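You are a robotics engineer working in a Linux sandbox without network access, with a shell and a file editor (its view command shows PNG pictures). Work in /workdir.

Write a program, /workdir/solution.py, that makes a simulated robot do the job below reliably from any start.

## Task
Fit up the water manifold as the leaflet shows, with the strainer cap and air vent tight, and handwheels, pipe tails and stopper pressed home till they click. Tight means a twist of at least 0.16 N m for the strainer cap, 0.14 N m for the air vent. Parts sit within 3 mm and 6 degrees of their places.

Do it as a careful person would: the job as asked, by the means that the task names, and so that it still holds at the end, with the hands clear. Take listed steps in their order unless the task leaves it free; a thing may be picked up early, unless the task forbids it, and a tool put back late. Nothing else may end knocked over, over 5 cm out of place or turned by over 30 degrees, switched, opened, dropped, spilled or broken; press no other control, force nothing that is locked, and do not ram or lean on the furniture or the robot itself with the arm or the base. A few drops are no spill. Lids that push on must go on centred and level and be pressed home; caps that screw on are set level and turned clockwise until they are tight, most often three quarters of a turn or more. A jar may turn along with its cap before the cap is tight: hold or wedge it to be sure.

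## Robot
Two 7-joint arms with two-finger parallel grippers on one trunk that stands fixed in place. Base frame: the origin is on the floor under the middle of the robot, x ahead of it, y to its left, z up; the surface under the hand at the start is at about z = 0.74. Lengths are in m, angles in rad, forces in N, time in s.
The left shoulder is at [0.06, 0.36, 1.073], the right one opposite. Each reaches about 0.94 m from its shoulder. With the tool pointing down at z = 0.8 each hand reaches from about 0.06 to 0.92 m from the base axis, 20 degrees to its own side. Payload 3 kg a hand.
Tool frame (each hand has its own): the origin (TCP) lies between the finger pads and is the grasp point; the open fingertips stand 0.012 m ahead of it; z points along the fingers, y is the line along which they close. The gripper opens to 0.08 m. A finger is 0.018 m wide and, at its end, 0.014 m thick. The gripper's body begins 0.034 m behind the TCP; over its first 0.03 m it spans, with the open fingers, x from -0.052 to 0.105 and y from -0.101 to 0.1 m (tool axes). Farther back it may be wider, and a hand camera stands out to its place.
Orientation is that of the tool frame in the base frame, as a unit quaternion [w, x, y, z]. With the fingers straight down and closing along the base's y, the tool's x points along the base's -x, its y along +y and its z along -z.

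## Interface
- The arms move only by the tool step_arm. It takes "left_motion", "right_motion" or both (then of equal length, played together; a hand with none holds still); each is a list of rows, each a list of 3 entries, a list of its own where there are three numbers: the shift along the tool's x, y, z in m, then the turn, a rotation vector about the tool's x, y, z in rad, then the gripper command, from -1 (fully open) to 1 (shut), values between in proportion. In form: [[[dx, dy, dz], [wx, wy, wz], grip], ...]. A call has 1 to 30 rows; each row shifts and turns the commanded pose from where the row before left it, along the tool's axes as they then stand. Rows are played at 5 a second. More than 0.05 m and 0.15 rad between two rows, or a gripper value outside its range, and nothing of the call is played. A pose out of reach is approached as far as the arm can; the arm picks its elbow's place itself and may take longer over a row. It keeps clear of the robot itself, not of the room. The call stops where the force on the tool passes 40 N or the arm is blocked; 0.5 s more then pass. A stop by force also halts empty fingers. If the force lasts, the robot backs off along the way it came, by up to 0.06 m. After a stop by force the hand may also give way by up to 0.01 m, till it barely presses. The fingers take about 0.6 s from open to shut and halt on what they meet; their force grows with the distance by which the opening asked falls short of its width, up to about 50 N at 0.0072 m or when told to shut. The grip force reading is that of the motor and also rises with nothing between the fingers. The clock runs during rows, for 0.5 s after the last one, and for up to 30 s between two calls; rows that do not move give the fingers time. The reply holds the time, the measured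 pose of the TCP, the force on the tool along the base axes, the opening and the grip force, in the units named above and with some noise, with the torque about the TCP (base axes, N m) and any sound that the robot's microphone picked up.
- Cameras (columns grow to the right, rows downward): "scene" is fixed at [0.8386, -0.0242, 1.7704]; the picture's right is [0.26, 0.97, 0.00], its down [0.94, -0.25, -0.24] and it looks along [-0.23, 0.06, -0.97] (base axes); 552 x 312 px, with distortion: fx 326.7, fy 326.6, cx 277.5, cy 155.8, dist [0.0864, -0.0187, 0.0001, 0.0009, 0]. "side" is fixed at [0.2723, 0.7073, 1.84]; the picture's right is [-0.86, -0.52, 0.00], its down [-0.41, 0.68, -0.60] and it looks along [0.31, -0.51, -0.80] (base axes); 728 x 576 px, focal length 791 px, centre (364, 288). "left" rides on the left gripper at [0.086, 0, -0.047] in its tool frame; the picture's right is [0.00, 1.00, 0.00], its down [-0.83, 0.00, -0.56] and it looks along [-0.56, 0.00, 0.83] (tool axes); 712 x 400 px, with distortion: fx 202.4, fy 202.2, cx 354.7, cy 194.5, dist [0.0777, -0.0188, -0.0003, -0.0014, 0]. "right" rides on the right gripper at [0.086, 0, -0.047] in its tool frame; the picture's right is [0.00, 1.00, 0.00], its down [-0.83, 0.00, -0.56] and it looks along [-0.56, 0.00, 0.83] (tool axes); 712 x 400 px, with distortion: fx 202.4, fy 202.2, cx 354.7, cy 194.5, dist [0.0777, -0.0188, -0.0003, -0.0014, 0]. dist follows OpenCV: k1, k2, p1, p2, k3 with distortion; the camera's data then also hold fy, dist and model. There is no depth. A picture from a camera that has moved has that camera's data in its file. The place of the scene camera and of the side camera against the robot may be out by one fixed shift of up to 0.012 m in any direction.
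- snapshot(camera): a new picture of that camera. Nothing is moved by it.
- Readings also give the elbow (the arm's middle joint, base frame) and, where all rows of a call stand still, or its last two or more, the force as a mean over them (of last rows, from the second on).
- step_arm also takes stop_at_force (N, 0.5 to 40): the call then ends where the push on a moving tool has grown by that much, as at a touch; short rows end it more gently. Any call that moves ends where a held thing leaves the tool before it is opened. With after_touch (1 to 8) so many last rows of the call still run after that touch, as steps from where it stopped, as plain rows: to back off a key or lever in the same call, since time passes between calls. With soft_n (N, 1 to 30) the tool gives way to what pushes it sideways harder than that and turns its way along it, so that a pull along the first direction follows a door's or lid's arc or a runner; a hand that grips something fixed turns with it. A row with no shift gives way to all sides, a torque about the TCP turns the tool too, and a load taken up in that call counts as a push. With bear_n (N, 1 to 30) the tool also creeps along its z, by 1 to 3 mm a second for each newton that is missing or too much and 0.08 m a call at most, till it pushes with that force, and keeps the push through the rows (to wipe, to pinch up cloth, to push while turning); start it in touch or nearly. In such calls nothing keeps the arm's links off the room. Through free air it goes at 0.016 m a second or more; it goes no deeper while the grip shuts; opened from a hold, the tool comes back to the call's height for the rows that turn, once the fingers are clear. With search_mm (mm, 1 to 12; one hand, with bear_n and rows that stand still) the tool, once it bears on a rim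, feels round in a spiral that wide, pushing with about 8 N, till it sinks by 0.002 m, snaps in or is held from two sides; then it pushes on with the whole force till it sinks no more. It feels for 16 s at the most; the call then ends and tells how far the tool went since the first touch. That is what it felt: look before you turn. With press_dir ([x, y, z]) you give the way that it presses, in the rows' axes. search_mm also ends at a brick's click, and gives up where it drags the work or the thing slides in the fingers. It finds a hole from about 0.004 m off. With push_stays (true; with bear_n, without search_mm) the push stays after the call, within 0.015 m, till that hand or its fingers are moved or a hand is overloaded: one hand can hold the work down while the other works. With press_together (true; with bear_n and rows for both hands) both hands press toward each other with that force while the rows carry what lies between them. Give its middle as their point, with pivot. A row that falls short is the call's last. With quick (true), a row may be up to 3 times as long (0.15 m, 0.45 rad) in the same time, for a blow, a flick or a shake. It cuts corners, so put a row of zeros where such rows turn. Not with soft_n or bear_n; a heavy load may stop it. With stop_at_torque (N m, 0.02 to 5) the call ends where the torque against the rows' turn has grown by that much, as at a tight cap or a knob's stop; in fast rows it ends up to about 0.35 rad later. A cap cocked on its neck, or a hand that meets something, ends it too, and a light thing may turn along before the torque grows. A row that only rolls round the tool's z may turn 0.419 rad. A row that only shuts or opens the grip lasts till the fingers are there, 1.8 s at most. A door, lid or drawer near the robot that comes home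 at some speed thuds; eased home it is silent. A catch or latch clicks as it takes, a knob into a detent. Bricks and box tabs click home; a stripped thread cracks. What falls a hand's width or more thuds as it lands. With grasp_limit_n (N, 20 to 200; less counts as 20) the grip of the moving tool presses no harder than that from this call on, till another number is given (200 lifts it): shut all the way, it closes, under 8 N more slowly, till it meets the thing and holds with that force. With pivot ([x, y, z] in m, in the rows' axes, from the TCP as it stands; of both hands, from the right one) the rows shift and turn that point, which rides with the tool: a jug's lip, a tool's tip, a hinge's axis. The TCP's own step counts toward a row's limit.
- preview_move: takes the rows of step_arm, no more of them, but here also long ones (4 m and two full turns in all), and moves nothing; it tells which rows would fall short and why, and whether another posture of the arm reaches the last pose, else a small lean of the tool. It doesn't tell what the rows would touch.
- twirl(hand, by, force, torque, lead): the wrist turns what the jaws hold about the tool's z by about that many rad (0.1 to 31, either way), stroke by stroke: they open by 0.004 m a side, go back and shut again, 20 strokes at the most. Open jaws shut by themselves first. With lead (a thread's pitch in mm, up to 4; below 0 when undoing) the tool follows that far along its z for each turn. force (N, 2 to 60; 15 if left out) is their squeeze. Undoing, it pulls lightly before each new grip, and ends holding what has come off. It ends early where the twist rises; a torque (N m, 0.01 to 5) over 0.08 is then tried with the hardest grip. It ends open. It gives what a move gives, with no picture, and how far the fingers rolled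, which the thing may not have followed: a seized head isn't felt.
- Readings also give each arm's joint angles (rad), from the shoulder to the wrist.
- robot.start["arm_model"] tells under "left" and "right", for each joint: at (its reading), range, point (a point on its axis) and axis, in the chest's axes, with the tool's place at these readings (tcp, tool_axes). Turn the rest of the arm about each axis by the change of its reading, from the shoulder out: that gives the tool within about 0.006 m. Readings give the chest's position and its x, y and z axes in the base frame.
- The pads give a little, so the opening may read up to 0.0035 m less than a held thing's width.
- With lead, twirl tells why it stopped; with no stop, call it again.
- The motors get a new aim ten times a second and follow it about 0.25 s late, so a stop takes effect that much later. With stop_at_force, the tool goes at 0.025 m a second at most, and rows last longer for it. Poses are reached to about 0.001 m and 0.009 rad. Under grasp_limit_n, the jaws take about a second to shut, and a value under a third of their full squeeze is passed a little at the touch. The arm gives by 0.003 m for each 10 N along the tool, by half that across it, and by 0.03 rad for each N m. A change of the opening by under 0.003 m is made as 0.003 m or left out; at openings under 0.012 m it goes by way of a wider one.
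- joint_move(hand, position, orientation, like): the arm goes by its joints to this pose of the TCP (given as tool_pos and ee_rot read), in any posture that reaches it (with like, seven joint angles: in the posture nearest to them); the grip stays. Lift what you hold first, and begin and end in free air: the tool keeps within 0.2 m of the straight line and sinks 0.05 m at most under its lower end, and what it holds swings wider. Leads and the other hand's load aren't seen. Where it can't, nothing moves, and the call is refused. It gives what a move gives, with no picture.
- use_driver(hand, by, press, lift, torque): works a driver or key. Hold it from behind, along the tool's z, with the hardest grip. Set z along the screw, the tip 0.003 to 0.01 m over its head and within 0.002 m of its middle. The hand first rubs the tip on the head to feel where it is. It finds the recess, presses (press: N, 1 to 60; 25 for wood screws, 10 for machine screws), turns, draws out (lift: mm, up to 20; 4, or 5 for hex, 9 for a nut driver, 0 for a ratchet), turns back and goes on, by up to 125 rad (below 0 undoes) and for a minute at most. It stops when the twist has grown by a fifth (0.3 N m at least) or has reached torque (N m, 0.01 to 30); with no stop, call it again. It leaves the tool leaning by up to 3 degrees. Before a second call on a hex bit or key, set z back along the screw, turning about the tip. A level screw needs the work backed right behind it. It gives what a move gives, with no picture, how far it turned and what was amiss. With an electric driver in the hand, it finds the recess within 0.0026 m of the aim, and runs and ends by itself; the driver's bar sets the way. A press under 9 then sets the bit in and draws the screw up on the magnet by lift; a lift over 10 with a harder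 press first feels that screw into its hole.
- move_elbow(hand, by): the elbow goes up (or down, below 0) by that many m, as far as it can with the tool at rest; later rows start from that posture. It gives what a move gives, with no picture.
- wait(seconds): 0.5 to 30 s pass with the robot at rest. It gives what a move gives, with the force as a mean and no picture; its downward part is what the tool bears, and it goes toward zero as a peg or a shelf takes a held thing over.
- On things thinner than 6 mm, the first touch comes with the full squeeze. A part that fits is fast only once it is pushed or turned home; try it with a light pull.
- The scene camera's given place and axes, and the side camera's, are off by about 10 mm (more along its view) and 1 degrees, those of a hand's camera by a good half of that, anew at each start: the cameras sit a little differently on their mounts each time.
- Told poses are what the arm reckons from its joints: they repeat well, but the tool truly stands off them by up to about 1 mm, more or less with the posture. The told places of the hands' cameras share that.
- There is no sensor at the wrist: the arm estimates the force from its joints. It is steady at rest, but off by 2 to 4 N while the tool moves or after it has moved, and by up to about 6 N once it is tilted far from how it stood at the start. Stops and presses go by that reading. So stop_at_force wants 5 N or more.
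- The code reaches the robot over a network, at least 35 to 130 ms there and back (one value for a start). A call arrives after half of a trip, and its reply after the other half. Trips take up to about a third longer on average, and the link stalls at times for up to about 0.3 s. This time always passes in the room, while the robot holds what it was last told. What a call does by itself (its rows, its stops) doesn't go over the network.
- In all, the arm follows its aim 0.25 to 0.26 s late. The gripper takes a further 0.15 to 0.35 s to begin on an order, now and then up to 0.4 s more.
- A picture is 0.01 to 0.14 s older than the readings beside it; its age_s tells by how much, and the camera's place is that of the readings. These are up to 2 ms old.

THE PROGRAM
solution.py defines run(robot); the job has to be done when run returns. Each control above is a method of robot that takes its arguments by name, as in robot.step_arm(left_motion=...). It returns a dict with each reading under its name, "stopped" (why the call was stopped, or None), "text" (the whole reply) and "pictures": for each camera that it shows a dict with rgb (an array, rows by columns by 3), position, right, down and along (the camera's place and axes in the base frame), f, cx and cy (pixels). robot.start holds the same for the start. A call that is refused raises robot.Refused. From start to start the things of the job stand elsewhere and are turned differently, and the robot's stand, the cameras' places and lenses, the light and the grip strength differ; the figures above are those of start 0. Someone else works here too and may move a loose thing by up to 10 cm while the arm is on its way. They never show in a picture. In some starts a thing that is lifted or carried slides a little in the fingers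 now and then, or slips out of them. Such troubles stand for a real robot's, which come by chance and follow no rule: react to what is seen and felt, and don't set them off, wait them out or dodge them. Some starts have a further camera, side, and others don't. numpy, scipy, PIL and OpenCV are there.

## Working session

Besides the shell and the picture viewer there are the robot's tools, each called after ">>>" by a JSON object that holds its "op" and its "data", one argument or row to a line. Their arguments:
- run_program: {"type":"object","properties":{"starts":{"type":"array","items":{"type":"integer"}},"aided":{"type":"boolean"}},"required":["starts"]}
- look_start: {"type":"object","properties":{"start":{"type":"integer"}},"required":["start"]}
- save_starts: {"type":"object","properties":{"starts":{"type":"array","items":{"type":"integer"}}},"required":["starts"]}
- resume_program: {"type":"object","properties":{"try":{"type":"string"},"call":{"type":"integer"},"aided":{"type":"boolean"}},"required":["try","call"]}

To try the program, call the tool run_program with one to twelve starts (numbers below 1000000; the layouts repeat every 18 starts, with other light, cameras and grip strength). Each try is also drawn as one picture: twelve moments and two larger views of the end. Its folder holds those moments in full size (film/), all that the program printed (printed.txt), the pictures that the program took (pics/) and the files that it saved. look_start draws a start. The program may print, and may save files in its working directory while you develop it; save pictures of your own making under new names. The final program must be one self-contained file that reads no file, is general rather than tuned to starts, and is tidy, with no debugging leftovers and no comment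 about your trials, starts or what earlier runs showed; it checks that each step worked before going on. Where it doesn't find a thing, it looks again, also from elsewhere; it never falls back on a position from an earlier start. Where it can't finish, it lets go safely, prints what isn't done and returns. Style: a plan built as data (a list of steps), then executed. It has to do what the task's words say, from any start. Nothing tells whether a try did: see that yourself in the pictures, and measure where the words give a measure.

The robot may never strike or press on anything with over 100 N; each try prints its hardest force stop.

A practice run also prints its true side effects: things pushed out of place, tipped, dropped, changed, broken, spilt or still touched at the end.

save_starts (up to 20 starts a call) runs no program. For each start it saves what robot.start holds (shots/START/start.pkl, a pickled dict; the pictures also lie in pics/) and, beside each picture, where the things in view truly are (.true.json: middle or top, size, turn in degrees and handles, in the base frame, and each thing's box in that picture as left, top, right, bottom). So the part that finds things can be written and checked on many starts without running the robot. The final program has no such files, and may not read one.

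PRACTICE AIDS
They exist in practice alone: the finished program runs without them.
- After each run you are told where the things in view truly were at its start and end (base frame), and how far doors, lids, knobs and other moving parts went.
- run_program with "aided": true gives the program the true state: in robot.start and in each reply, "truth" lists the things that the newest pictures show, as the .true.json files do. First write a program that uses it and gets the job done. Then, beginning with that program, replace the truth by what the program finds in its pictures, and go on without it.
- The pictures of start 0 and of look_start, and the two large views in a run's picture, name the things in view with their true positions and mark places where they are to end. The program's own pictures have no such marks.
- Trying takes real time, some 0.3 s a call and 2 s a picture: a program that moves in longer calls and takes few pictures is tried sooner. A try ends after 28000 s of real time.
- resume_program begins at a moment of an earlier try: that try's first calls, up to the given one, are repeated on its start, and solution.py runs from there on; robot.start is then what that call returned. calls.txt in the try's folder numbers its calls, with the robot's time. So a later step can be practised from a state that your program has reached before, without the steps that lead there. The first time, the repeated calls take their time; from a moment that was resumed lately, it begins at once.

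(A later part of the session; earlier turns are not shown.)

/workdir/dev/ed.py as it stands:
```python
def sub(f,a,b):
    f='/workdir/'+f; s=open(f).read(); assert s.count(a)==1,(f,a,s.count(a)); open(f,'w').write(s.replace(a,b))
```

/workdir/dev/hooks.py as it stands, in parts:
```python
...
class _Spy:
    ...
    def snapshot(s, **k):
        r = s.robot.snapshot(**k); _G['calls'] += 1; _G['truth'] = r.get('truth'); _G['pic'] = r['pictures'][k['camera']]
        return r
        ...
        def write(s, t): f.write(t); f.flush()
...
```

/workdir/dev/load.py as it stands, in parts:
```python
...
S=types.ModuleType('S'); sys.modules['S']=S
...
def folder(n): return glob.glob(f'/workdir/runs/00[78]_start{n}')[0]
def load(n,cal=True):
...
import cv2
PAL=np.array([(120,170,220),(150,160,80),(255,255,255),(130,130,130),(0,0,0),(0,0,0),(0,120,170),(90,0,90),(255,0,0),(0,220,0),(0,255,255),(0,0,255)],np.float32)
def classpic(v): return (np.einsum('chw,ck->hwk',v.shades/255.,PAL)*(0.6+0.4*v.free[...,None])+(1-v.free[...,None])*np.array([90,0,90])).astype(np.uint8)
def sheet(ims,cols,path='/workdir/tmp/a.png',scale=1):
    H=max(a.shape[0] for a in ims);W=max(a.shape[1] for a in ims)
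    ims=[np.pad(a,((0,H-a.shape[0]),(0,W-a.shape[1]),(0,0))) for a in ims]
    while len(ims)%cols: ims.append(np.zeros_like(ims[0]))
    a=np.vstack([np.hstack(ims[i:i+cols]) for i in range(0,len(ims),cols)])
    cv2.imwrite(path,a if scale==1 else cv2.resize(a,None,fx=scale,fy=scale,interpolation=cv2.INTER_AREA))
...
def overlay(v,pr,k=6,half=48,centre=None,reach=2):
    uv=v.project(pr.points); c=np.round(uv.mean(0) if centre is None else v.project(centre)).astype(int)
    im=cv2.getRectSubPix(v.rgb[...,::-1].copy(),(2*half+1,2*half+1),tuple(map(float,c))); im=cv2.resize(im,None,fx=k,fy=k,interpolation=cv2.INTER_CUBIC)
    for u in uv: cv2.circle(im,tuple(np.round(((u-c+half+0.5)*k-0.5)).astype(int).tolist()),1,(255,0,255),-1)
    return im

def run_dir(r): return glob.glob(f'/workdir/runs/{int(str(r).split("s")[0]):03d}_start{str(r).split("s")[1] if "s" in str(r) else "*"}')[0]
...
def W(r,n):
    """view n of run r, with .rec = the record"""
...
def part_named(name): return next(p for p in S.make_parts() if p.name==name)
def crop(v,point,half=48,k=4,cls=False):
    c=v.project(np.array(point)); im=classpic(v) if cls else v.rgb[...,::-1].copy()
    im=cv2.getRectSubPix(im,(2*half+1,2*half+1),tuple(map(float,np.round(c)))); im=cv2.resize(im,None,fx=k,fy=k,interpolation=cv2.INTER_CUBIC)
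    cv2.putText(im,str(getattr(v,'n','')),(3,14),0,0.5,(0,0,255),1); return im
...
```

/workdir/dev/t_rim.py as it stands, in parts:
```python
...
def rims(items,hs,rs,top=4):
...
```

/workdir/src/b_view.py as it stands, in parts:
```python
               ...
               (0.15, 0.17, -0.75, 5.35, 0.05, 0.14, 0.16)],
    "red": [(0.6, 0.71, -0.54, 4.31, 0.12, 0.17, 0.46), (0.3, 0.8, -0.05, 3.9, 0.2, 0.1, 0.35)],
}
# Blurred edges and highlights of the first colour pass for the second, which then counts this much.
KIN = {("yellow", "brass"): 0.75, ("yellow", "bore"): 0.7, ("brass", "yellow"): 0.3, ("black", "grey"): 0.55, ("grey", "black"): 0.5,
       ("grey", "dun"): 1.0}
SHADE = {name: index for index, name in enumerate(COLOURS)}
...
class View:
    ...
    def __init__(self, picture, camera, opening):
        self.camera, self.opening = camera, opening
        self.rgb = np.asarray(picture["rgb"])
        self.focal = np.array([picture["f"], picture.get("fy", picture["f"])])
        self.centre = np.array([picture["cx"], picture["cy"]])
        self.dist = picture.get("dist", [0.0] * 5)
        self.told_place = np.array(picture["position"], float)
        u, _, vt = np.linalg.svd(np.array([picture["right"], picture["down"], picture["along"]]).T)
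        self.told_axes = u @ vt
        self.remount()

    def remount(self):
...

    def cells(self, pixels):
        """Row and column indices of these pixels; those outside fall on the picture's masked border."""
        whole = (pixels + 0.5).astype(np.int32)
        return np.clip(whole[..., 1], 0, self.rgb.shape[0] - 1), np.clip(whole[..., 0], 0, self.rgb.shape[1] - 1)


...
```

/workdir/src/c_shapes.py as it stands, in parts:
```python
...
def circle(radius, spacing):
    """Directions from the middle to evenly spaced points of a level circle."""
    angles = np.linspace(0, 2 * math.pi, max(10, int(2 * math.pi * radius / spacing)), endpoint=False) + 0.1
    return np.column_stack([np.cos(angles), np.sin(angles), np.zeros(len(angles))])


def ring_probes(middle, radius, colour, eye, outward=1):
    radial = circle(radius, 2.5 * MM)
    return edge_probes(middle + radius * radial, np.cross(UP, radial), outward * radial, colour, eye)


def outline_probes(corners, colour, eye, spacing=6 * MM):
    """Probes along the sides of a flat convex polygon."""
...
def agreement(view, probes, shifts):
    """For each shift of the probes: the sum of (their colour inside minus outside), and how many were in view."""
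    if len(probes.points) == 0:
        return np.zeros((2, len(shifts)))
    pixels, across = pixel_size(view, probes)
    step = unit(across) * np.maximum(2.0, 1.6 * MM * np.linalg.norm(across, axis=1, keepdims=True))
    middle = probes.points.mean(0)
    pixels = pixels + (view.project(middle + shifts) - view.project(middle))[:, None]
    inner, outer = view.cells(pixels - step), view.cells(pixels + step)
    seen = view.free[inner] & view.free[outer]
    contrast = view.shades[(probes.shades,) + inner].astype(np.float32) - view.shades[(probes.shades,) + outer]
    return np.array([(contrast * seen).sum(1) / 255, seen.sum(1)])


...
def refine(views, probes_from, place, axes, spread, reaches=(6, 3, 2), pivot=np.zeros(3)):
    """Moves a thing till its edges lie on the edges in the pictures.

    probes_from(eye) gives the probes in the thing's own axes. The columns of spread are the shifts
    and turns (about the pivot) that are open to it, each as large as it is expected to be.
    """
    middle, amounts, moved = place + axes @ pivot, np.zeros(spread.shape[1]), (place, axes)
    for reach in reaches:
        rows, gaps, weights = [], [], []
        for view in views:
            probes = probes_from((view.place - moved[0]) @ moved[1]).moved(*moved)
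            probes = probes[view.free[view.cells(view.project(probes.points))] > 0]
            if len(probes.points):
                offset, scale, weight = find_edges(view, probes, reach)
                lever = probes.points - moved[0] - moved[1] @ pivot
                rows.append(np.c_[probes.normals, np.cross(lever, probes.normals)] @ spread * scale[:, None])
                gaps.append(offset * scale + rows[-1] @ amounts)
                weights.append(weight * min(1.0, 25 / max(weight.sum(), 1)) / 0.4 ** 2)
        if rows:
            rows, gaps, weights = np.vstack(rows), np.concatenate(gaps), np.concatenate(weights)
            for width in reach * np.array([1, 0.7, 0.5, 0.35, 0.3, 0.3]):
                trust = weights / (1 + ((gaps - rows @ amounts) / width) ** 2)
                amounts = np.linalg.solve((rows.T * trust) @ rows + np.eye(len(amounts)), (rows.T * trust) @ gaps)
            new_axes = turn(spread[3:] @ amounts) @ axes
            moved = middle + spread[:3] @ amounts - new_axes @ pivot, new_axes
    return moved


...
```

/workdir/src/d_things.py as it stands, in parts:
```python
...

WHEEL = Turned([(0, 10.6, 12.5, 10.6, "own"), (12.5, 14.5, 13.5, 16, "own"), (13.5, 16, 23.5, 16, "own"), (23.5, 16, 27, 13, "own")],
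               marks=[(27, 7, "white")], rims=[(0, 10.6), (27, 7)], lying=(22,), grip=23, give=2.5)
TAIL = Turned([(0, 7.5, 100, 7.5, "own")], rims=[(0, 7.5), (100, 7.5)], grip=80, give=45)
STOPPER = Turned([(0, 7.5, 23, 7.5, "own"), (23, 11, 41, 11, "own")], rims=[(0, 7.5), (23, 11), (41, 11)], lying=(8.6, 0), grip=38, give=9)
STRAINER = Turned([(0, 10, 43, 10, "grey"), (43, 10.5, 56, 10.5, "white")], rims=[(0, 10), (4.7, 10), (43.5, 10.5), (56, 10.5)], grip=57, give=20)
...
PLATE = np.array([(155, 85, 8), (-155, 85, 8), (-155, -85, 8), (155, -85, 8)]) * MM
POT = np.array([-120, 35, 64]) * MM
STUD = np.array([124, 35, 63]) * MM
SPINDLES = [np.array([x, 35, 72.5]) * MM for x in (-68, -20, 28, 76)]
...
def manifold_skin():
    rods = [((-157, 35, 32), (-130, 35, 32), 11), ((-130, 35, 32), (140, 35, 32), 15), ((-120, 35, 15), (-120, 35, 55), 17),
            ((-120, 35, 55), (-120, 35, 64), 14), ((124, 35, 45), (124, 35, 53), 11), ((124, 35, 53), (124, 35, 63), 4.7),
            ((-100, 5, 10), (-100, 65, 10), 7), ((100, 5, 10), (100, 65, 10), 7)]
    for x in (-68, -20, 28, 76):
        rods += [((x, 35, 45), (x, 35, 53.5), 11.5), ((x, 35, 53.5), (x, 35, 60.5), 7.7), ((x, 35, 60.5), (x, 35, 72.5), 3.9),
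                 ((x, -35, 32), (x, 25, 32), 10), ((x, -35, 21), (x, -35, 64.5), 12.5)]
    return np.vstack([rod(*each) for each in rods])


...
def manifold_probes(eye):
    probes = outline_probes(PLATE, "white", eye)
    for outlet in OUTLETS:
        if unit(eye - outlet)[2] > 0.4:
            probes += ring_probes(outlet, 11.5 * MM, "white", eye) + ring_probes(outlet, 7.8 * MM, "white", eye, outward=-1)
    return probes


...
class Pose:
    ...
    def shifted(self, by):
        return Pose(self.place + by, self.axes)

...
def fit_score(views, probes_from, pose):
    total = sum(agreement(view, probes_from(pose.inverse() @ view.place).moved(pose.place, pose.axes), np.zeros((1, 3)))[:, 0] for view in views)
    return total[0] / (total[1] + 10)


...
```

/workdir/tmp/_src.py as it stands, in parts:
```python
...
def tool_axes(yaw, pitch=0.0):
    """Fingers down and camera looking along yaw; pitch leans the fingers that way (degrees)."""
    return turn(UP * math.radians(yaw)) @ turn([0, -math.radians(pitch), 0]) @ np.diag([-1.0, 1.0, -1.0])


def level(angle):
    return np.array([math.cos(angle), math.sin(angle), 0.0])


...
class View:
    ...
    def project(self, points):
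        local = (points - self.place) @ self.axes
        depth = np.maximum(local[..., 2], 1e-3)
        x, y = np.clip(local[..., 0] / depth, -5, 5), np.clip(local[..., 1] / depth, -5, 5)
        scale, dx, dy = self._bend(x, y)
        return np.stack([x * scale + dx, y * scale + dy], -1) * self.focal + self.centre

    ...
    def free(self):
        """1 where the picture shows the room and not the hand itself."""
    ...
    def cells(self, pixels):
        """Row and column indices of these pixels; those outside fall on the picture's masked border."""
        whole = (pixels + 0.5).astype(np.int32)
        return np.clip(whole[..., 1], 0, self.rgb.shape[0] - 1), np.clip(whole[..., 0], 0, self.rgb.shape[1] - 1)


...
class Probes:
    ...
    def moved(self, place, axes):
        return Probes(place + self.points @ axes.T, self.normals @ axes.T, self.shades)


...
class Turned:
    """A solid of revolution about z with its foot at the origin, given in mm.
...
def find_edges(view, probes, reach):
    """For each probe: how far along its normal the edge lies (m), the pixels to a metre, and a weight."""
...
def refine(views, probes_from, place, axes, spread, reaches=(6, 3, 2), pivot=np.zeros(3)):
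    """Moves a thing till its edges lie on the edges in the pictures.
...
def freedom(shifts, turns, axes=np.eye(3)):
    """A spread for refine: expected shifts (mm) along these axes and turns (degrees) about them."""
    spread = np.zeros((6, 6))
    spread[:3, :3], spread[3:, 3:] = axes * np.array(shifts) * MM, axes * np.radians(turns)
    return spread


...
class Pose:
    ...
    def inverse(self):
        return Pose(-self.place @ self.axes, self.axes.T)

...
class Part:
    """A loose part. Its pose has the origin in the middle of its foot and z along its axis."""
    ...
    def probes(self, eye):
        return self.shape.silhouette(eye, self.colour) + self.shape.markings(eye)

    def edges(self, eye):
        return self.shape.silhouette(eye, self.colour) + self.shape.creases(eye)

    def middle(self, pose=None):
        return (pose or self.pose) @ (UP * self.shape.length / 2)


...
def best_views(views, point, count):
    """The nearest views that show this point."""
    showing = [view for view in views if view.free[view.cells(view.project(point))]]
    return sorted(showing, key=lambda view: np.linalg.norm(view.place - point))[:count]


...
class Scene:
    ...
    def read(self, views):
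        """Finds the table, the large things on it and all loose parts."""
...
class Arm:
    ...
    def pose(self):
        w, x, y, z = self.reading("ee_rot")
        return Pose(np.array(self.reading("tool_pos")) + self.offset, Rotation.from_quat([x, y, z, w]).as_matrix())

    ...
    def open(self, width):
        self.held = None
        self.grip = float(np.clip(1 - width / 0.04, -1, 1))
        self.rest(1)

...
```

View /workdir/tmp/a.png

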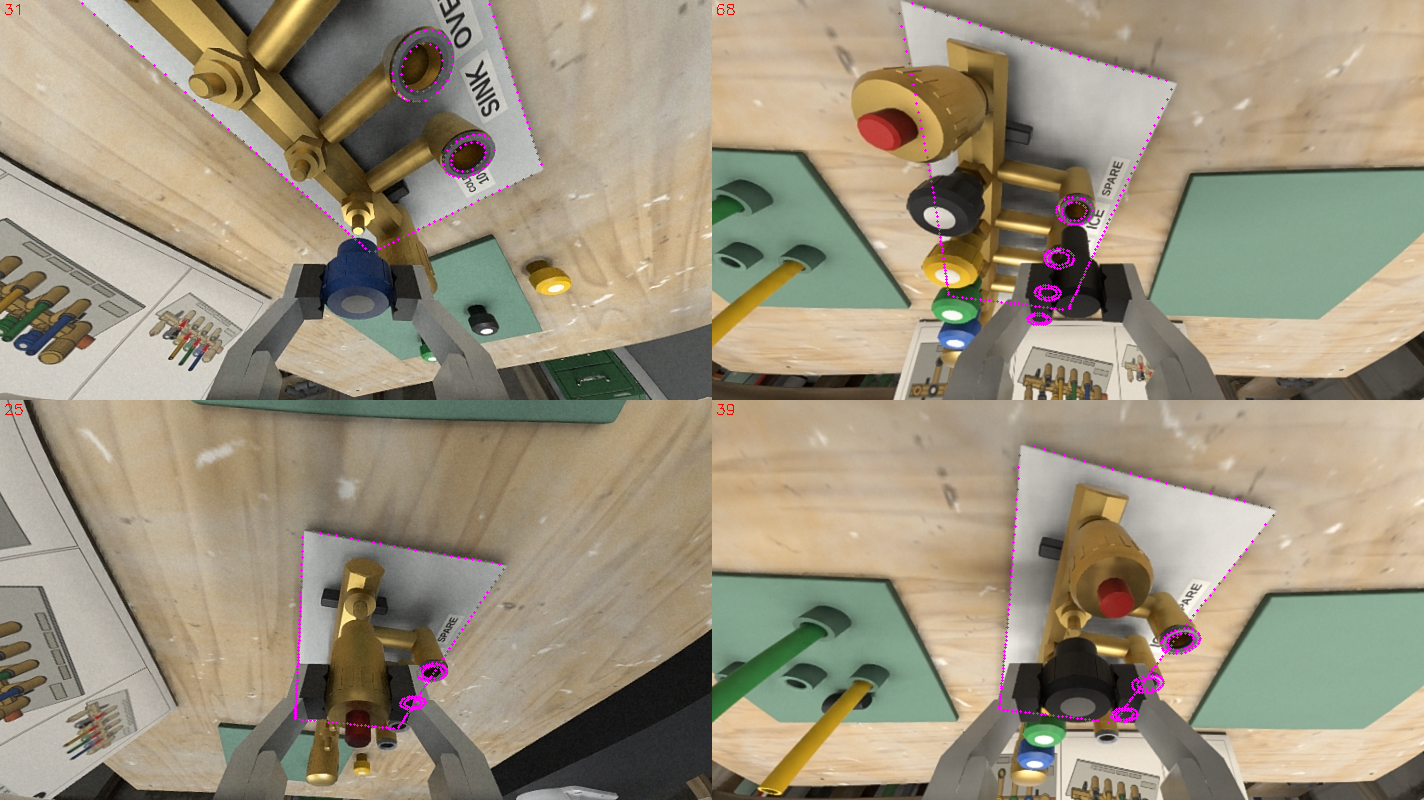

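View /workdir/tmp/b.png

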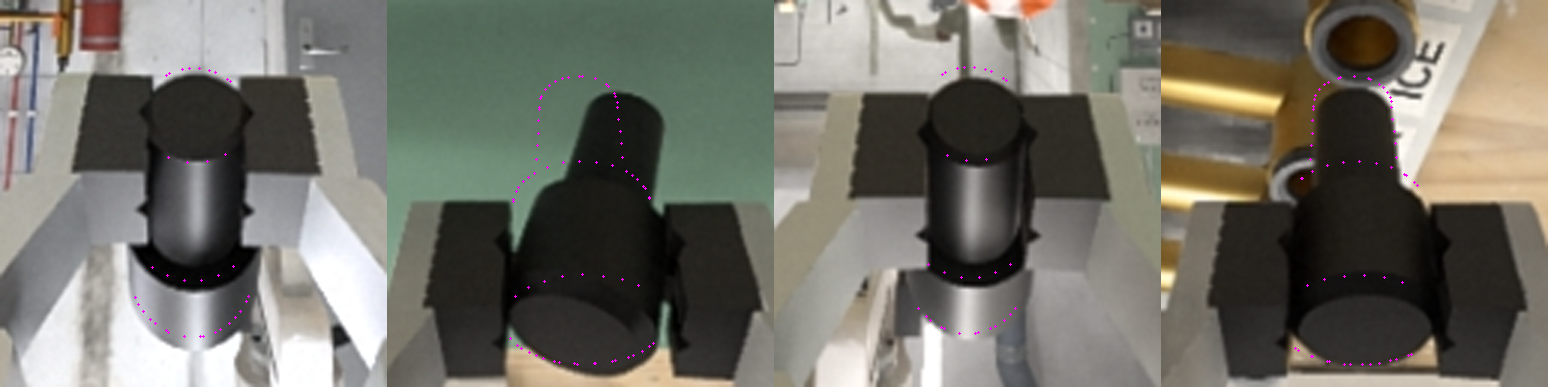

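```bash
cd /workdir/dev && cat > x.py <<'EOF'
from load import *
def bright(im,g=0.55): return (255*(im/255.)**g).astype(np.uint8)
ims=[]
for r,n in (('12s5',41),('12s5',42),('12s5',49),('12s5',50),('12s5',67),('12s5',68)):
    v=W(r,n); t=[t for t in v.rec['truth'] if 'stopper' in t['name']][0]; print(t,np.linalg.norm(v.place-t['centre']))
    ims.append(bright(crop(v,t['centre'],44 if n<68 else 56,5 if n<68 else 4)))
for r,n in (('12s5',39),('12s6',28),('12s6',29)):
    v=W(r,n); name,pl,ax=v.rec['held']; p=part_named(name); pose=S.Pose(v.tool_place,v.tool_axes)@S.Pose(pl,ax)
    pr=p.edges(pose.inverse()@v.place).moved(pose.place,pose.axes); pr=pr[v.free[v.cells(v.project(pr.points))]>0]
    ims+= [bright(overlay(v,pr,k=4,half=56,centre=p.middle(pose)))]
sheet(ims,3)
EOF
python x.py
```

```text
{'name': 'blanking stopper', 'centre': [0.673, -0.459, 0.759], 'size': [0.022, 0.022, 0.041], 'yaw': 132.0, 'tilt': 90, 'foot_top_z': [0.748, 0.77]} 0.15295372875241647
{'name': 'blanking stopper', 'centre': [0.673, -0.459, 0.759], 'size': [0.022, 0.022, 0.041], 'yaw': 132.0, 'tilt': 90, 'foot_top_z': [0.748, 0.77]} 0.18167641693553946
{'name': 'blanking stopper', 'centre': [0.649, 0.073, 0.758], 'size': [0.022, 0.022, 0.041], 'yaw': -145.0, 'tilt': 81, 'foot_top_z': [0.741, 0.776]} 0.14345409435534157
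{'name': 'blanking stopper', 'centre': [0.649, 0.073, 0.758], 'size': [0.022, 0.022, 0.041], 'yaw': -145.0, 'tilt': 81, 'foot_top_z': [0.741, 0.776]} 0.1770813279194505
{'name': 'blanking stopper', 'centre': [0.588, 0.024, 0.768], 'size': [0.022, 0.022, 0.041], 'yaw': -149.0, 'tilt': 0, 'foot_top_z': [0.748, 0.789]} 0.14968997624562522
{'name': 'blanking stopper', 'centre': [0.535, -0.126, 0.842], 'size': [0.022, 0.022, 0.041], 'yaw': -150.0, 'tilt': 1, 'foot_top_z': [0.821, 0.863]} 0.10601654555181286
```

View /workdir/tmp/a.png

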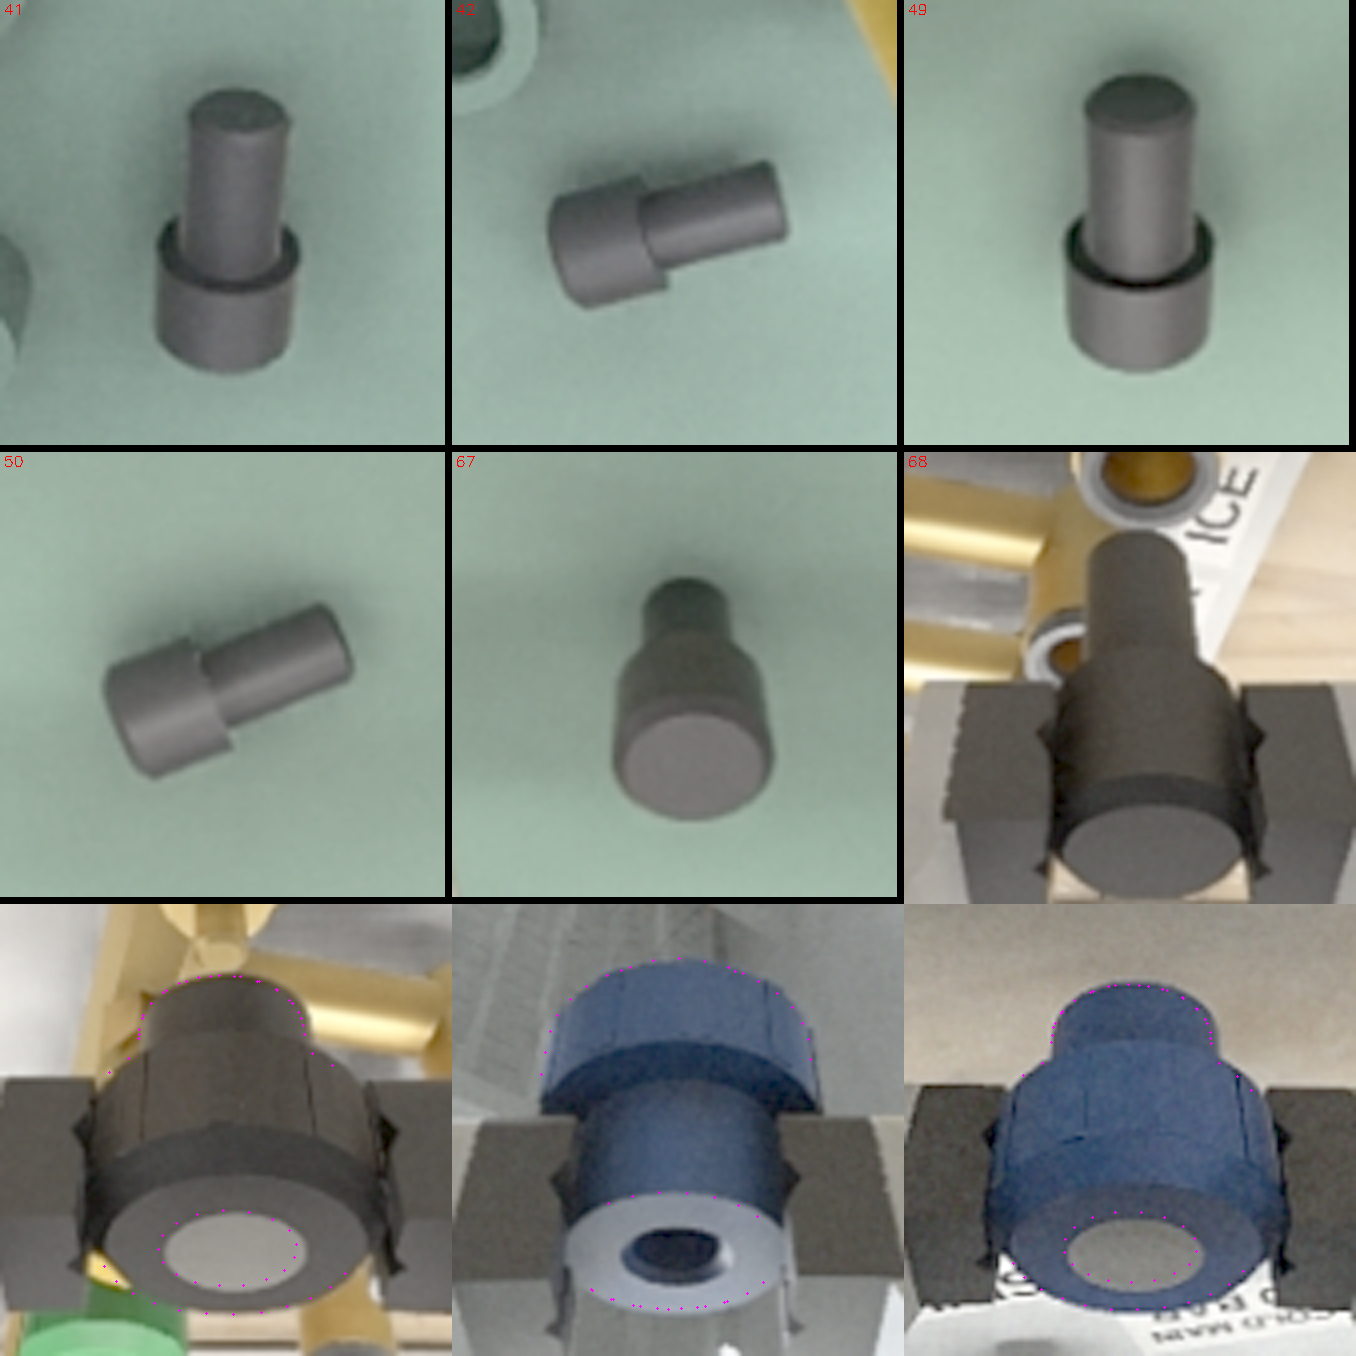

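```bash
cd /workdir/dev && cat > x.py <<'EOF'
from load import *
from scipy.optimize import minimize
MM=S.MM
sets=[]
for r,ns in (('12s5',(41,42)),('12s5',(49,50))):
    vs=[W(r,n) for n in ns]; sets.append((vs,S.Pose(*vs[0].rec['parts']['stopper'])))
for n in (18,19,20,23,24,30,34):
    cams,vs,T=load(n); sc=pickle.load(open(folder(n)+'/scene.pkl','rb')); p=[p for p in sc.parts if p.name=='stopper'][0]
    sets.append((S.best_views(vs,p.middle(),3),p.pose))
def shape(h,rs,rh,c0,c1,L=41): return S.Turned([(0,rs-c0*.6,c0,rs,'own'),(c0,rs,h,rs,'own'),(h,rh,L-c1,rh,'own'),(L-c1,rh,L,rh-c1*.7,'own')],rims=[(0,rs)])
def cost(x):
    p=S.Part('s',shape(*x),'black'); tot=[]
    for vs,pose in sets:
        pose=S.Pose(*S.refine(vs,p.probes,pose.place,pose.axes,S.freedom((5,5,3),(6,6,15)),(4,2,2),S.UP*0.02))
        for v in vs:
            pr=p.probes(pose.inverse()@v.place).moved(pose.place,pose.axes); off,sc,w=S.find_edges(v,pr,2)
            tot+=list(np.minimum((off*sc)**2,1.0)[w>0.2])
    return np.mean(tot)
x=[25,7.5,11,1,2,41]
for it in range(2):
  for k,vals in ((0,(23,24,25,26,27,28)),(4,(0.2,1,2,3,4)),(3,(0.2,1,2,3)),(5,(39,40,41,42)),(1,(7.1,7.3,7.5,7.7)),(2,(10.5,10.75,11,11.25))):
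    c=[cost(x[:k]+[a]+x[k+1:]) for a in vals]; x[k]=vals[int(np.argmin(c))]
    if it: print(k,vals,np.round(c,3))
print(x)
EOF
python x.py
```

```text
0 (23, 24, 25, 26, 27, 28) [0.145 0.126 0.171 0.151 0.139 0.135]
4 (0.2, 1, 2, 3, 4) [0.208 0.164 0.122 0.126 0.163]
3 (0.2, 1, 2, 3) [0.188 0.136 0.122 0.134]
5 (39, 40, 41, 42) [0.254 0.148 0.122 0.216]
1 (7.1, 7.3, 7.5, 7.7) [0.128 0.122 0.151 0.202]
2 (10.5, 10.75, 11, 11.25) [0.135 0.122 0.164 0.251]
[24, 7.3, 10.75, 2, 2, 41]
```

```bash
cd /workdir/dev && cat > x.py <<'EOF'
from t_rim import *
for it in ([('12s5',68,68)],[('12s5',43,43),('12s5',51,51)]):
    rims(it,np.arange(21,30,.5),np.arange(10.75,11.1,.25),3); rims(it,np.arange(-1,3,.5),np.arange(6,7.6,.25),3); rims(it,np.arange(39,43,.5),np.arange(8.5,10.6,.25),3); rims(it,np.arange(35,39,.5),np.arange(10.75,11.1,.25),3)
wh=[('12s5',39,39),('12s6',29,29),('12s6',31,31)]
rims(wh,np.arange(26,29,.5),np.arange(6,8,.25),3);rims(wh,np.arange(26,29,.5),np.arange(11,14,.25),3);rims(wh,np.arange(21,26,.5),np.arange(15,16.1,.25),3)
wh=[('12s6',28,28)]
rims(wh,np.arange(-1,2,.5),np.arange(3,6,.25),3);rims(wh,np.arange(11,17,.5),np.arange(15,16.1,.25),3)
EOF
python x.py
```

```text
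stopper [(27.0, 11.0, 0.1), (26.5, 11.0, 0.09), (26.5, 10.75, 0.08)]
stopper [(2.5, 6.5, 0.21), (2.5, 6.75, 0.21), (2.0, 6.5, 0.21)]
stopper [(42.0, 8.5, 0.31), (42.0, 8.75, 0.3), (42.5, 8.5, 0.27)]
stopper [(35.0, 11.0, 0.03), (35.0, 10.75, 0.03), (35.5, 11.0, 0.03)]
stopper [(27.0, 10.75, 0.22), (26.5, 10.75, 0.21), (27.5, 10.75, 0.2)]
stopper [(0.5, 6.25, 0.22), (0.5, 6.0, 0.21), (1.5, 7.0, 0.2)]
stopper [(42.5, 10.25, 0.04), (42.0, 10.5, 0.04), (42.5, 10.5, 0.03)]
stopper [(38.5, 11.0, 0.01), (38.0, 11.0, 0.01), (38.5, 10.75, 0.01)]
blue handwheel [(27.5, 7.0, 0.29), (27.5, 7.25, 0.29), (28.0, 7.0, 0.28)]
blue handwheel [(27.5, 13.0, 0.34), (27.0, 13.0, 0.33), (27.0, 12.75, 0.33)]
blue handwheel [(25.5, 16.0, 0.23), (25.5, 15.75, 0.21), (25.5, 15.5, 0.2)]
blue handwheel [(-0.5, 4.75, 0.26), (0.5, 3.75, 0.26), (0.5, 4.0, 0.26)]
blue handwheel [(14.0, 15.0, 0.27), (13.5, 15.0, 0.26), (13.5, 15.25, 0.25)]
```

```bash
cd /workdir/dev && python - <<'EOF'
from ed import sub
sub('src/d_things.py','''STOPPER = Turned([(0, 7.5, 23, 7.5, "own"), (23, 11, 41, 11, "own")], rims=[(0, 7.5), (23, 11), (41, 11)], lying=(8.6, 0), grip=38, give=9)''',
'''STOPPER = Turned([(0, 6.2, 1.5, 7.4, "own"), (1.5, 7.4, 26.5, 7.4, "own"), (26.5, 10.9, 39, 10.9, "own"), (39, 10.9, 41, 9, "own")],
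                 rims=[(0, 6.2), (26.5, 10.9), (41, 9)], lying=(8.2, 0), grip=37, give=9)''')
sub('src/d_things.py','(13.5, 16, 23.5, 16, "own"), (23.5, 16, 27, 13, "own")]','(13.5, 16, 24.5, 16, "own"), (24.5, 16, 27.3, 13, "own")]')
sub('src/d_things.py','marks=[(27, 7, "white")], rims=[(0, 10.6), (27, 7)],','marks=[(27.3, 7, "white")], rims=[(0, 10.6), (0, 4.2), (13.5, 15.3), (27.3, 13), (27.3, 7)],')
sub('src/d_things.py','STUD = np.array([124,','STUD = np.array([125,')
s=open('../src/d_things.py').read().replace('(124, 35,','(125, 35,'); open('../src/d_things.py','w').write(s)
sub('src/d_things.py','''    probes = outline_probes(PLATE, "white", eye)''','''    probes = outline_probes(PLATE, "neutral", eye)''')
sub('src/d_things.py','''ring_probes(outlet, 11.5 * MM, "white", eye) + ring_probes(outlet, 7.8 * MM, "white", eye, outward=-1)''','''ring_probes(outlet, 11.5 * MM, "neutral", eye) + ring_probes(outlet, 7.8 * MM, "neutral", eye, outward=-1)''')
sub('src/b_view.py','''0.2, 0.1, 0.35)],
}''','''0.2, 0.1, 0.35)],
    "neutral": [],
}''')
sub('src/b_view.py','''("grey", "dun"): 1.0}''','''("grey", "dun"): 1.0, ("neutral", "white"): 1.0, ("neutral", "black"): 1.0, ("neutral", "grey"): 1.0}''')
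sub('src/b_view.py','''# Blurred edges and highlights of the first colour pass for the second, which then counts this much.''','''# Edges, shade and highlights of the first colour pass for the second, which then counts this much.''')
sub('src/b_view.py','''        self.told_axes = u @ vt
''','''        self.told_axes = u @ vt
        self.nearest = np.full(self.rgb.shape[:2], np.inf, np.float32)
''')
sub('src/b_view.py','''    def cells(self, pixels):''','''    def screen(self, skin):
        """Notes how near the things with these points on their skins stand, since they hide what is behind them."""
        self.nearest[:] = np.inf
        distance = np.linalg.norm(skin - self.place, axis=1)
        ahead = np.flatnonzero((skin - self.place) @ self.axes[:, 2] > 0.4 * distance)
        ahead = ahead[np.argsort(-distance[ahead])]
        for pixel, far in zip(np.round(self.project(skin[ahead])).astype(int).tolist(), distance[ahead].tolist()):
            cv2.circle(self.nearest, pixel, int(2.5 + 0.55 / far), far, -1)

    def shows(self, points):
        cells = self.cells(self.project(points))
        return (self.free[cells] > 0) & (np.linalg.norm(points - self.place, axis=-1) < self.nearest[cells] + 0.012)

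    def cells(self, pixels):''')
sub('src/c_shapes.py','''            probes = probes[view.free[view.cells(view.project(probes.points))] > 0]
''','''            probes = probes[view.shows(probes.points)]
''')
sub('src/c_shapes.py','''    seen = view.free[inner] & view.free[outer]
''','''    seen = view.free[inner] & view.free[outer] & (np.linalg.norm(probes.points - view.place, axis=1) < view.nearest[inner] + 0.012)
''')
sub('dev/load.py','(0,0,255)],np.float32)','(0,0,255),(0,0,0)],np.float32)')
EOF
cat >> load.py <<'EOF'
def truth_of(v,name): return [t for t in v.rec['truth'] or [] if t['name']==name]
def skins(v):
    m=S.Pose(*v.rec['manifold']); out=[m@S.MANIFOLD_SKIN]+[S.Pose(*q)@part_named(k).shape.skin for k,q in v.rec['parts'].items()]
    if v.rec['held']: name,pl,ax=v.rec['held']; out.append(S.Pose(v.tool_place,v.tool_axes)@S.Pose(pl,ax)@part_named(name).shape.skin)
    return np.vstack(out)
EOF
cat > t_mm.py <<'EOF'
from load import *
import re
MM=S.MM
rng=np.random.default_rng(0)
def sides(v,m):
    eye=m.inverse()@v.place; pr=S.outline_probes(S.PLATE,'neutral',eye); out=[]
    for keep in (pr.points[:,0]>0.154,pr.points[:,0]<-0.154,pr.points[:,1]>0.084,pr.points[:,1]<-0.084):
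        a=S.agreement(v,pr[keep].moved(m.place,m.axes),np.zeros((1,3)))[:,0]; out.append((a[0]+3)/(a[1]+5))
    return np.array(out)
for r in sys.argv[1:]:
    ns=sorted({int(x) for x in re.findall(r'(?:measure_manifold|check_hold) -> w(\d+)',open(run_dir(r)+'/log.txt').read())})
    for n in ns:
        v=W(r,n); m=S.Pose(*v.rec['manifold']); T=truth_of(v,'water manifold')
        if np.linalg.norm((v.tool_place-m.place)[:2])>0.14 or v.tool_axes[2,2]>-0.8 or not T: continue
        base=skins(v); nm=len(S.MANIFOLD_SKIN)
        def meas(m0):
            sk=base.copy(); sk[:nm]=m0@S.MANIFOLD_SKIN; v.screen(sk)
            return S.Pose(*S.refine([v],S.manifold_probes,m0.place,m0.axes,S.freedom((4,4,0.5),(0.15,0.15,2)),(9,5,3,2)))
        s=meas(m); good=sides(v,s); sc=S.fit_score([v],S.manifold_probes,s); bad=[]
        for k in range(12):
            d=S.level(rng.uniform(0,6.3) if k>3 else np.arctan2(m.axes[1,0],m.axes[0,0])+k*np.pi/2)*rng.uniform(0.015,0.1); q=meas(m.shifted(d))
            if np.linalg.norm(q.place-s.place)>0.003: bad.append((round(float(sides(v,q).min()),2),round(float(S.fit_score([v],S.manifold_probes,q)),2)))
        print(r,n,'H' if v.rec['held'] else ' ',((s.place-T[0]['centre'])[:2]*1e3).round(1),f'{sc:.2f}',good.round(2),'bad',max(bad),max(b[1] for b in bad))
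EOF
python t_mm.py 12s5 12s6 12s2 | cut -c1-120
```

```text
12s5 15 H [ 1.2 -0.5] 0.67 [0.76 0.89 0.9  0.84] bad (0.14, 0.05) 0.3
12s5 16   [ 1.1 -0.6] 0.69 [0.78 0.89 0.86 0.91] bad (0.28, 0.05) 0.41
12s5 18   [1.6 0.1] 0.75 [0.6  0.91 0.86 0.93] bad (0.25, 0.12) 0.32
12s5 20 H [ 1.1 -0. ] 0.71 [0.6  0.9  0.89 0.91] bad (0.33, 0.46) 0.49
12s5 21   [ 0.9 -0.3] 0.70 [0.8  0.79 0.94 0.91] bad (0.14, 0.06) 0.25
12s5 27 H [1.8 1.8] 0.83 [0.79 0.6  0.93 0.9 ] bad (0.27, 0.25) 0.53
12s5 28   [2.4 0.7] 0.76 [0.89 0.86 0.85 0.95] bad (0.18, 0.58) 0.58
12s5 30 H [1.3 1.3] 0.67 [0.6  0.84 0.9  0.86] bad (0.3, 0.16) 0.31
12s5 31   [1.6 1.1] 0.68 [0.6  0.85 0.91 0.87] bad (0.26, 0.12) 0.43
12s5 33 H [ 1.3 -0.5] 0.72 [0.6  0.6  0.91 0.86] bad (0.3, 0.25) 0.31
12s5 34   [ 1.4 -0.7] 0.82 [0.6  0.87 0.92 0.86] bad (0.11, 0.08) 0.74
12s5 36 H [1.8 1.2] 0.79 [0.66 0.6  0.94 0.9 ] bad (0.24, 0.57) 0.57
12s5 37   [1.6 1.4] 0.78 [0.71 0.84 0.95 0.9 ] bad (0.23, 0.67) 0.67
12s5 39 H [2.1 1.4] 0.81 [0.91 0.6  0.92 0.89] bad (0.35, 0.22) 0.39
12s5 40   [2.1 1.4] 0.77 [0.88 0.84 0.93 0.89] bad (0.22, 0.22) 0.61
12s5 68 H [1.7 1.3] 0.82 [0.9  0.6  0.7  0.92] bad (0.43, 0.4) 0.43
12s5 93 H [1.9 1.1] 0.81 [0.89 0.6  0.7  0.92] bad (0.6, 0.27) 0.38
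12s6 15 H [ 0.2 -0.1] 0.69 [0.75 0.86 0.89 0.6 ] bad (0.3, 0.13) 0.3
12s6 16   [ 0.2 -0.1] 0.75 [0.71 0.86 0.89 0.6 ] bad (0.44, 0.45) 0.45
12s6 18 H [0.8 0.3] 0.65 [0.75 0.88 0.79 0.94] bad (0.27, 0.16) 0.3
12s6 19   [ 0.9 -0.4] 0.69 [0.81 0.85 0.91 0.83] bad (0.21, 0.41) 0.41
12s6 25 H [-0.4 -0.1] 0.75 [0.79 0.6  0.91 0.91] bad (0.1, 0.29) 0.29
12s6 26   [-0.4 -0.1] 0.76 [0.86 0.83 0.85 0.9 ] bad (0.1, 0.04) 0.4
12s6 31 H [-0.4 -0.4] 0.69 [0.6  0.9  0.94 0.83] bad (0.52, 0.64) 0.64
12s6 56 H [-0.7 -0.3] 0.71 [0.6  0.9  0.95 0.86] bad (0.2, 0.26) 0.6
12s6 81 H [-0.4 -0.4] 0.71 [0.6  0.9  0.94 0.86] bad (0.27, 0.08) 0.38
12s2 17 H [ 2.2 -1.1] 0.64 [0.89 0.42 0.89 0.56] bad (0.16, 0.54) 0.54
12s2 18   [ 2.2 -0.9] 0.73 [0.88 0.46 0.89 0.76] bad (0.14, 0.08) 0.28
12s2 20 H [ 2.  -1.3] 0.66 [0.85 0.54 0.91 0.82] bad (0.21, 0.3) 0.33
12s2 21   [ 1.9 -1.3] 0.69 [0.86 0.46 0.89 0.78] bad (0.15, 0.24) 0.24
12s2 27 H [-0.3 -1.1] 0.67 [0.93 0.55 0.83 0.82] bad (0.11, 0.12) 0.15
12s2 28 H [-0.3 -1.1] 0.68 [0.93 0.55 0.83 0.83] bad (0.21, 0.16) 0.16
12s2 29   [ 0.3 -0.5] 0.75 [0.91 0.6  0.93 0.9 ] bad (0.38, 0.48) 0.48
12s2 31 H [ 0.3 -0.3] 0.68 [0.82 0.55 0.83 0.88] bad (0.17, 0.22) 0.39
12s2 32   [ 0.4 -0.5] 0.73 [0.78 0.43 0.93 0.87] bad (0.14, 0.55) 0.55
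12s2 34 H [ 0.7 -0.1] 0.73 [0.6  0.6  0.9  0.83] bad (0.52, 0.27) 0.4
12s2 35   [ 1.2 -0.2] 0.74 [0.88 0.6  0.92 0.84] bad (0.18, 0.24) 0.57
12s2 37 H [1.1 0.1] 0.74 [0.6  0.6  0.94 0.82] bad (0.6, 0.72) 0.72
12s2 62 H [ 0.9 -0.3] 0.74 [0.67 0.6  0.93 0.82] bad (0.6, 0.71) 0.71
12s2 87 H [ 0.9 -0.2] 0.75 [0.67 0.6  0.93 0.83] bad (0.6, 0.73) 0.73
```

```bash
cd /workdir && sed -n 60,72p runs/012_start3/calls.txt | xargs; cat > solution.py <<'EOF'
import numpy as np, cv2
def run(robot):
    def show(t,r): print(t,np.round(np.array(r['left_tool_pos'])*1e3,1),r['left_contact_force'],r['left_moment'],r['left_opening'],r['left_finger_force'],r['stopped'] and r['stopped'][:30],[l for l in r['text'].split('\n') if 'heard' in l])
    def pic(n):
        s=robot.snapshot(camera='left'); cv2.imwrite(f'c{n}.png',s['pictures']['left']['rgb'][...,::-1]); print([(t['name'],t['centre'],t['tilt']) for t in s['truth'] if t['name'] in('strainer cap','strainer','water manifold')])
    show('start',robot.start); pic(0)
    for k in range(8):
        r=robot.step_arm(left_motion=[[[0,0,0.001],[0,0,0],1],[[0,0,0],[0,0,0],1],[[0,0,0],[0,0,0],1]]); show(k,r)
        if np.linalg.norm(r['left_contact_force'])>12: break
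    pic(1)
    r=robot.step_arm(left_motion=[[[0,0,0],[0,0,0],-0.4]]); show('open',r); pic(2)
EOF
```

```text
60 118.7 s snapshot 61 120.8 s step_arm 62 121.9 s step_arm 63 123.8 s step_arm 64 125.5 s step_arm 65 126.7 s step_arm 66 130.3 s step_arm 67 130.4 s snapshot 68 131.6 s step_arm 69 132.6 s step_arm 70 134.0 s step_arm 71 135.1 s twirl 72 136.7 s step_arm
```

>>> {"op": "resume_program", "data": {
  "try": "012_start3",
  "call": 69,
  "aided": true
}}

```text
start 3: the program ran to its end; ended at 144 s after 12 calls; force stops 0; side effects: manifold body is still touched; manifold strainer cap is still touched; picture: runs/013_start3/film.png
truly, at the start (base frame, m): water manifold middle [0.6, -0.013, 0.776], turned 161.0 degrees; strainer middle [0.693, 0.343, 0.776], turned -69.0 degrees; strainer cap middle [0.7, 0.28, 0.763], turned -14.0 degrees; air vent middle [0.753, 0.319, 0.762], turned 8.0 degrees; handwheel middle [0.597, 0.396, 0.761], turned -61.0 degrees; pipe tail middle [0.619, -0.407, 0.798], turned -102.0 degrees; handwheel middle [0.652, 0.359, 0.761], turned -89.0 degrees; pipe tail middle [0.568, -0.263, 0.798], turned -102.0 degrees; handwheel middle [0.867, 0.313, 0.753], turned -62.0 degrees; pipe tail middle [0.646, -0.28, 0.798], turned -102.0 degrees; handwheel middle [0.597, 0.285, 0.761], turned -34.0 degrees; blanking stopper middle [0.632, -0.32, 0.759], turned -17.0 degrees; pipe board middle [0.634, -0.339, 0.752], turned -102.0 degrees; valve parts board middle [0.663, 0.3, 0.744], turned -89.0 degrees; leaflet middle [0.92, -0.034, 0.873], turned -91.0 degrees
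truly, at the end (base frame, m): water manifold middle [0.605, -0.016, 0.776], turned 161.0 degrees; strainer middle [0.708, -0.088, 0.792], turned -70.0 degrees; strainer cap middle [0.707, -0.088, 0.816], turned -16.0 degrees; air vent middle [0.752, 0.321, 0.762], turned 98.0 degrees; handwheel middle [0.597, 0.396, 0.761], turned -61.0 degrees; pipe tail middle [0.619, -0.407, 0.798], turned -102.0 degrees; handwheel middle [0.652, 0.359, 0.761], turned -89.0 degrees; pipe tail middle [0.568, -0.263, 0.798], turned -102.0 degrees; handwheel middle [0.867, 0.313, 0.753], turned -62.0 degrees; pipe tail middle [0.646, -0.28, 0.798], turned -102.0 degrees; handwheel middle [0.597, 0.285, 0.761], turned -34.0 degrees; blanking stopper middle [0.632, -0.32, 0.759], turned -17.0 degrees; leaflet middle [0.92, -0.034, 0.873], turned -91.0 degrees; pipe board middle [0.634, -0.339, 0.752], turned -102.0 degrees; orange work t-shirt middle [0.612, -0.619, 0.784], its own corners (two of the hem, then the upper outer ends) [[0.62, -0.712, 0.743], [0.594, -0.608, 0.742], [0.741, -0.699, 0.752], [0.553, -0.687, 0.741]], the middle of its top edge [0.644, -0.508, 0.745], 12% lying open; valve parts board middle [0.663, 0.3, 0.744], turned -89.0 degrees
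start [702.  -85.2 827. ] [1.4, -0.4, -1.0] [-0.03, 0.24, -0.26] 0.0376 41.4 None []
[('water manifold', [0.6, -0.013, 0.776], 0), ('strainer', [0.702, -0.085, 0.792], 0), ('strainer cap', [0.702, -0.086, 0.822], 0)]
0 [702.1 -85.3 825.6] [2.3, -0.9, -0.4] [-0.02, 0.27, -0.02] 0.0376 42.7 None []
1 [702.1 -85.2 825.1] [2.3, -0.3, -0.4] [-0.06, 0.23, 0.04] 0.0376 42.1 None []
2 [702.1 -85.  823.4] [1.8, 0.1, -0.2] [0.02, 0.14, 0.03] 0.0376 41.8 None []
3 [702.1 -85.  822.9] [1.5, 0.1, -0.6] [-0.07, 0.14, -0.09] 0.0376 41.6 None []
4 [702.3 -84.9 821.2] [0.4, 2.2, -0.6] [-0.2, 0.24, 0.04] 0.0376 42.7 None []
5 [702.3 -84.9 821.2] [-0.6, 3.5, 0.9] [-0.19, 0.26, 0.05] 0.0376 41.8 None []
6 [702.3 -84.9 821.2] [-1.1, 4.0, 2.6] [-0.18, 0.31, 0.06] 0.0376 42.1 None []
7 [702.3 -84.9 821.2] [-2.0, 4.6, 4.1] [-0.17, 0.32, 0.06] 0.0376 41.9 None []
[('water manifold', [0.6, -0.013, 0.776], 0), ('strainer', [0.702, -0.085, 0.792], 0), ('strainer cap', [0.702, -0.086, 0.816], 0)]
open [700.1 -85.2 821. ] [-5.3, 2.7, 2.6] [0.2, 0.58, -0.03] 0.0521 0.1 None []
[('water manifold', [0.605, -0.016, 0.776], 0), ('strainer', [0.708, -0.088, 0.792], 0), ('strainer cap', [0.707, -0.088, 0.816], 0)]
```

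```bash
cd /workdir && cat > solution.py <<'EOF'
import numpy as np, cv2
from scipy.spatial.transform import Rotation as R
Z=[0,0,0]
def run(robot):
    def cap():
        s=robot.snapshot(camera='left'); t=[t for t in s['truth'] if t['name']=='strainer cap'][0]; return np.array(t['centre']),t['yaw']
    r=robot.start; g=1-0.054/0.04
    for lim in (20,200):
      for k in range(11):
        c0,y0=cap() if k==0 else (c1,y1)
        r=robot.step_arm(left_motion=[[Z,Z,1]],grasp_limit_n=lim); o=r['left_opening']
        r=robot.step_arm(left_motion=[[[0,0,-0.01],Z,1],[Z,Z,1],[Z,Z,1],[[0,0,0.01],Z,1],[Z,Z,1]]); o2,f=r['left_opening'],r['left_finger_force']
        r=robot.step_arm(left_motion=[[Z,Z,g]]); c1,y1=cap()
        w,x,y,z=r['left_ee_rot']; M=R.from_quat([x,y,z,w]).as_matrix(); yaw=np.degrees(np.arctan2(-M[1,0],-M[0,0]))
        print(lim,f'rel {(yaw-y0)%360:.0f}',o,o2,f,'moved',np.round((c1-c0)*1e3),r['left_contact_force'])
        if np.linalg.norm(c1-c0)>0.004:
            r=robot.step_arm(left_motion=[[[0.012,0,0],Z,g],[Z,Z,g],[[-0.012,0,0],Z,g],[Z,Z,g]]); c2,y2=cap(); print('   after wiggle',np.round((c2-c1)*1e3)); c1,y1=c2,y2
            d=M.T@((c1-r['left_tool_pos'])*[1,1,0]); r=robot.step_arm(left_motion=[[d.tolist(),Z,g],[Z,Z,g]])
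        r=robot.step_arm(left_motion=[[Z,[0,0,0.05*(1 if lim==20 else -1)],g],[Z,Z,g]])
EOF
```

```text
(no output)
```

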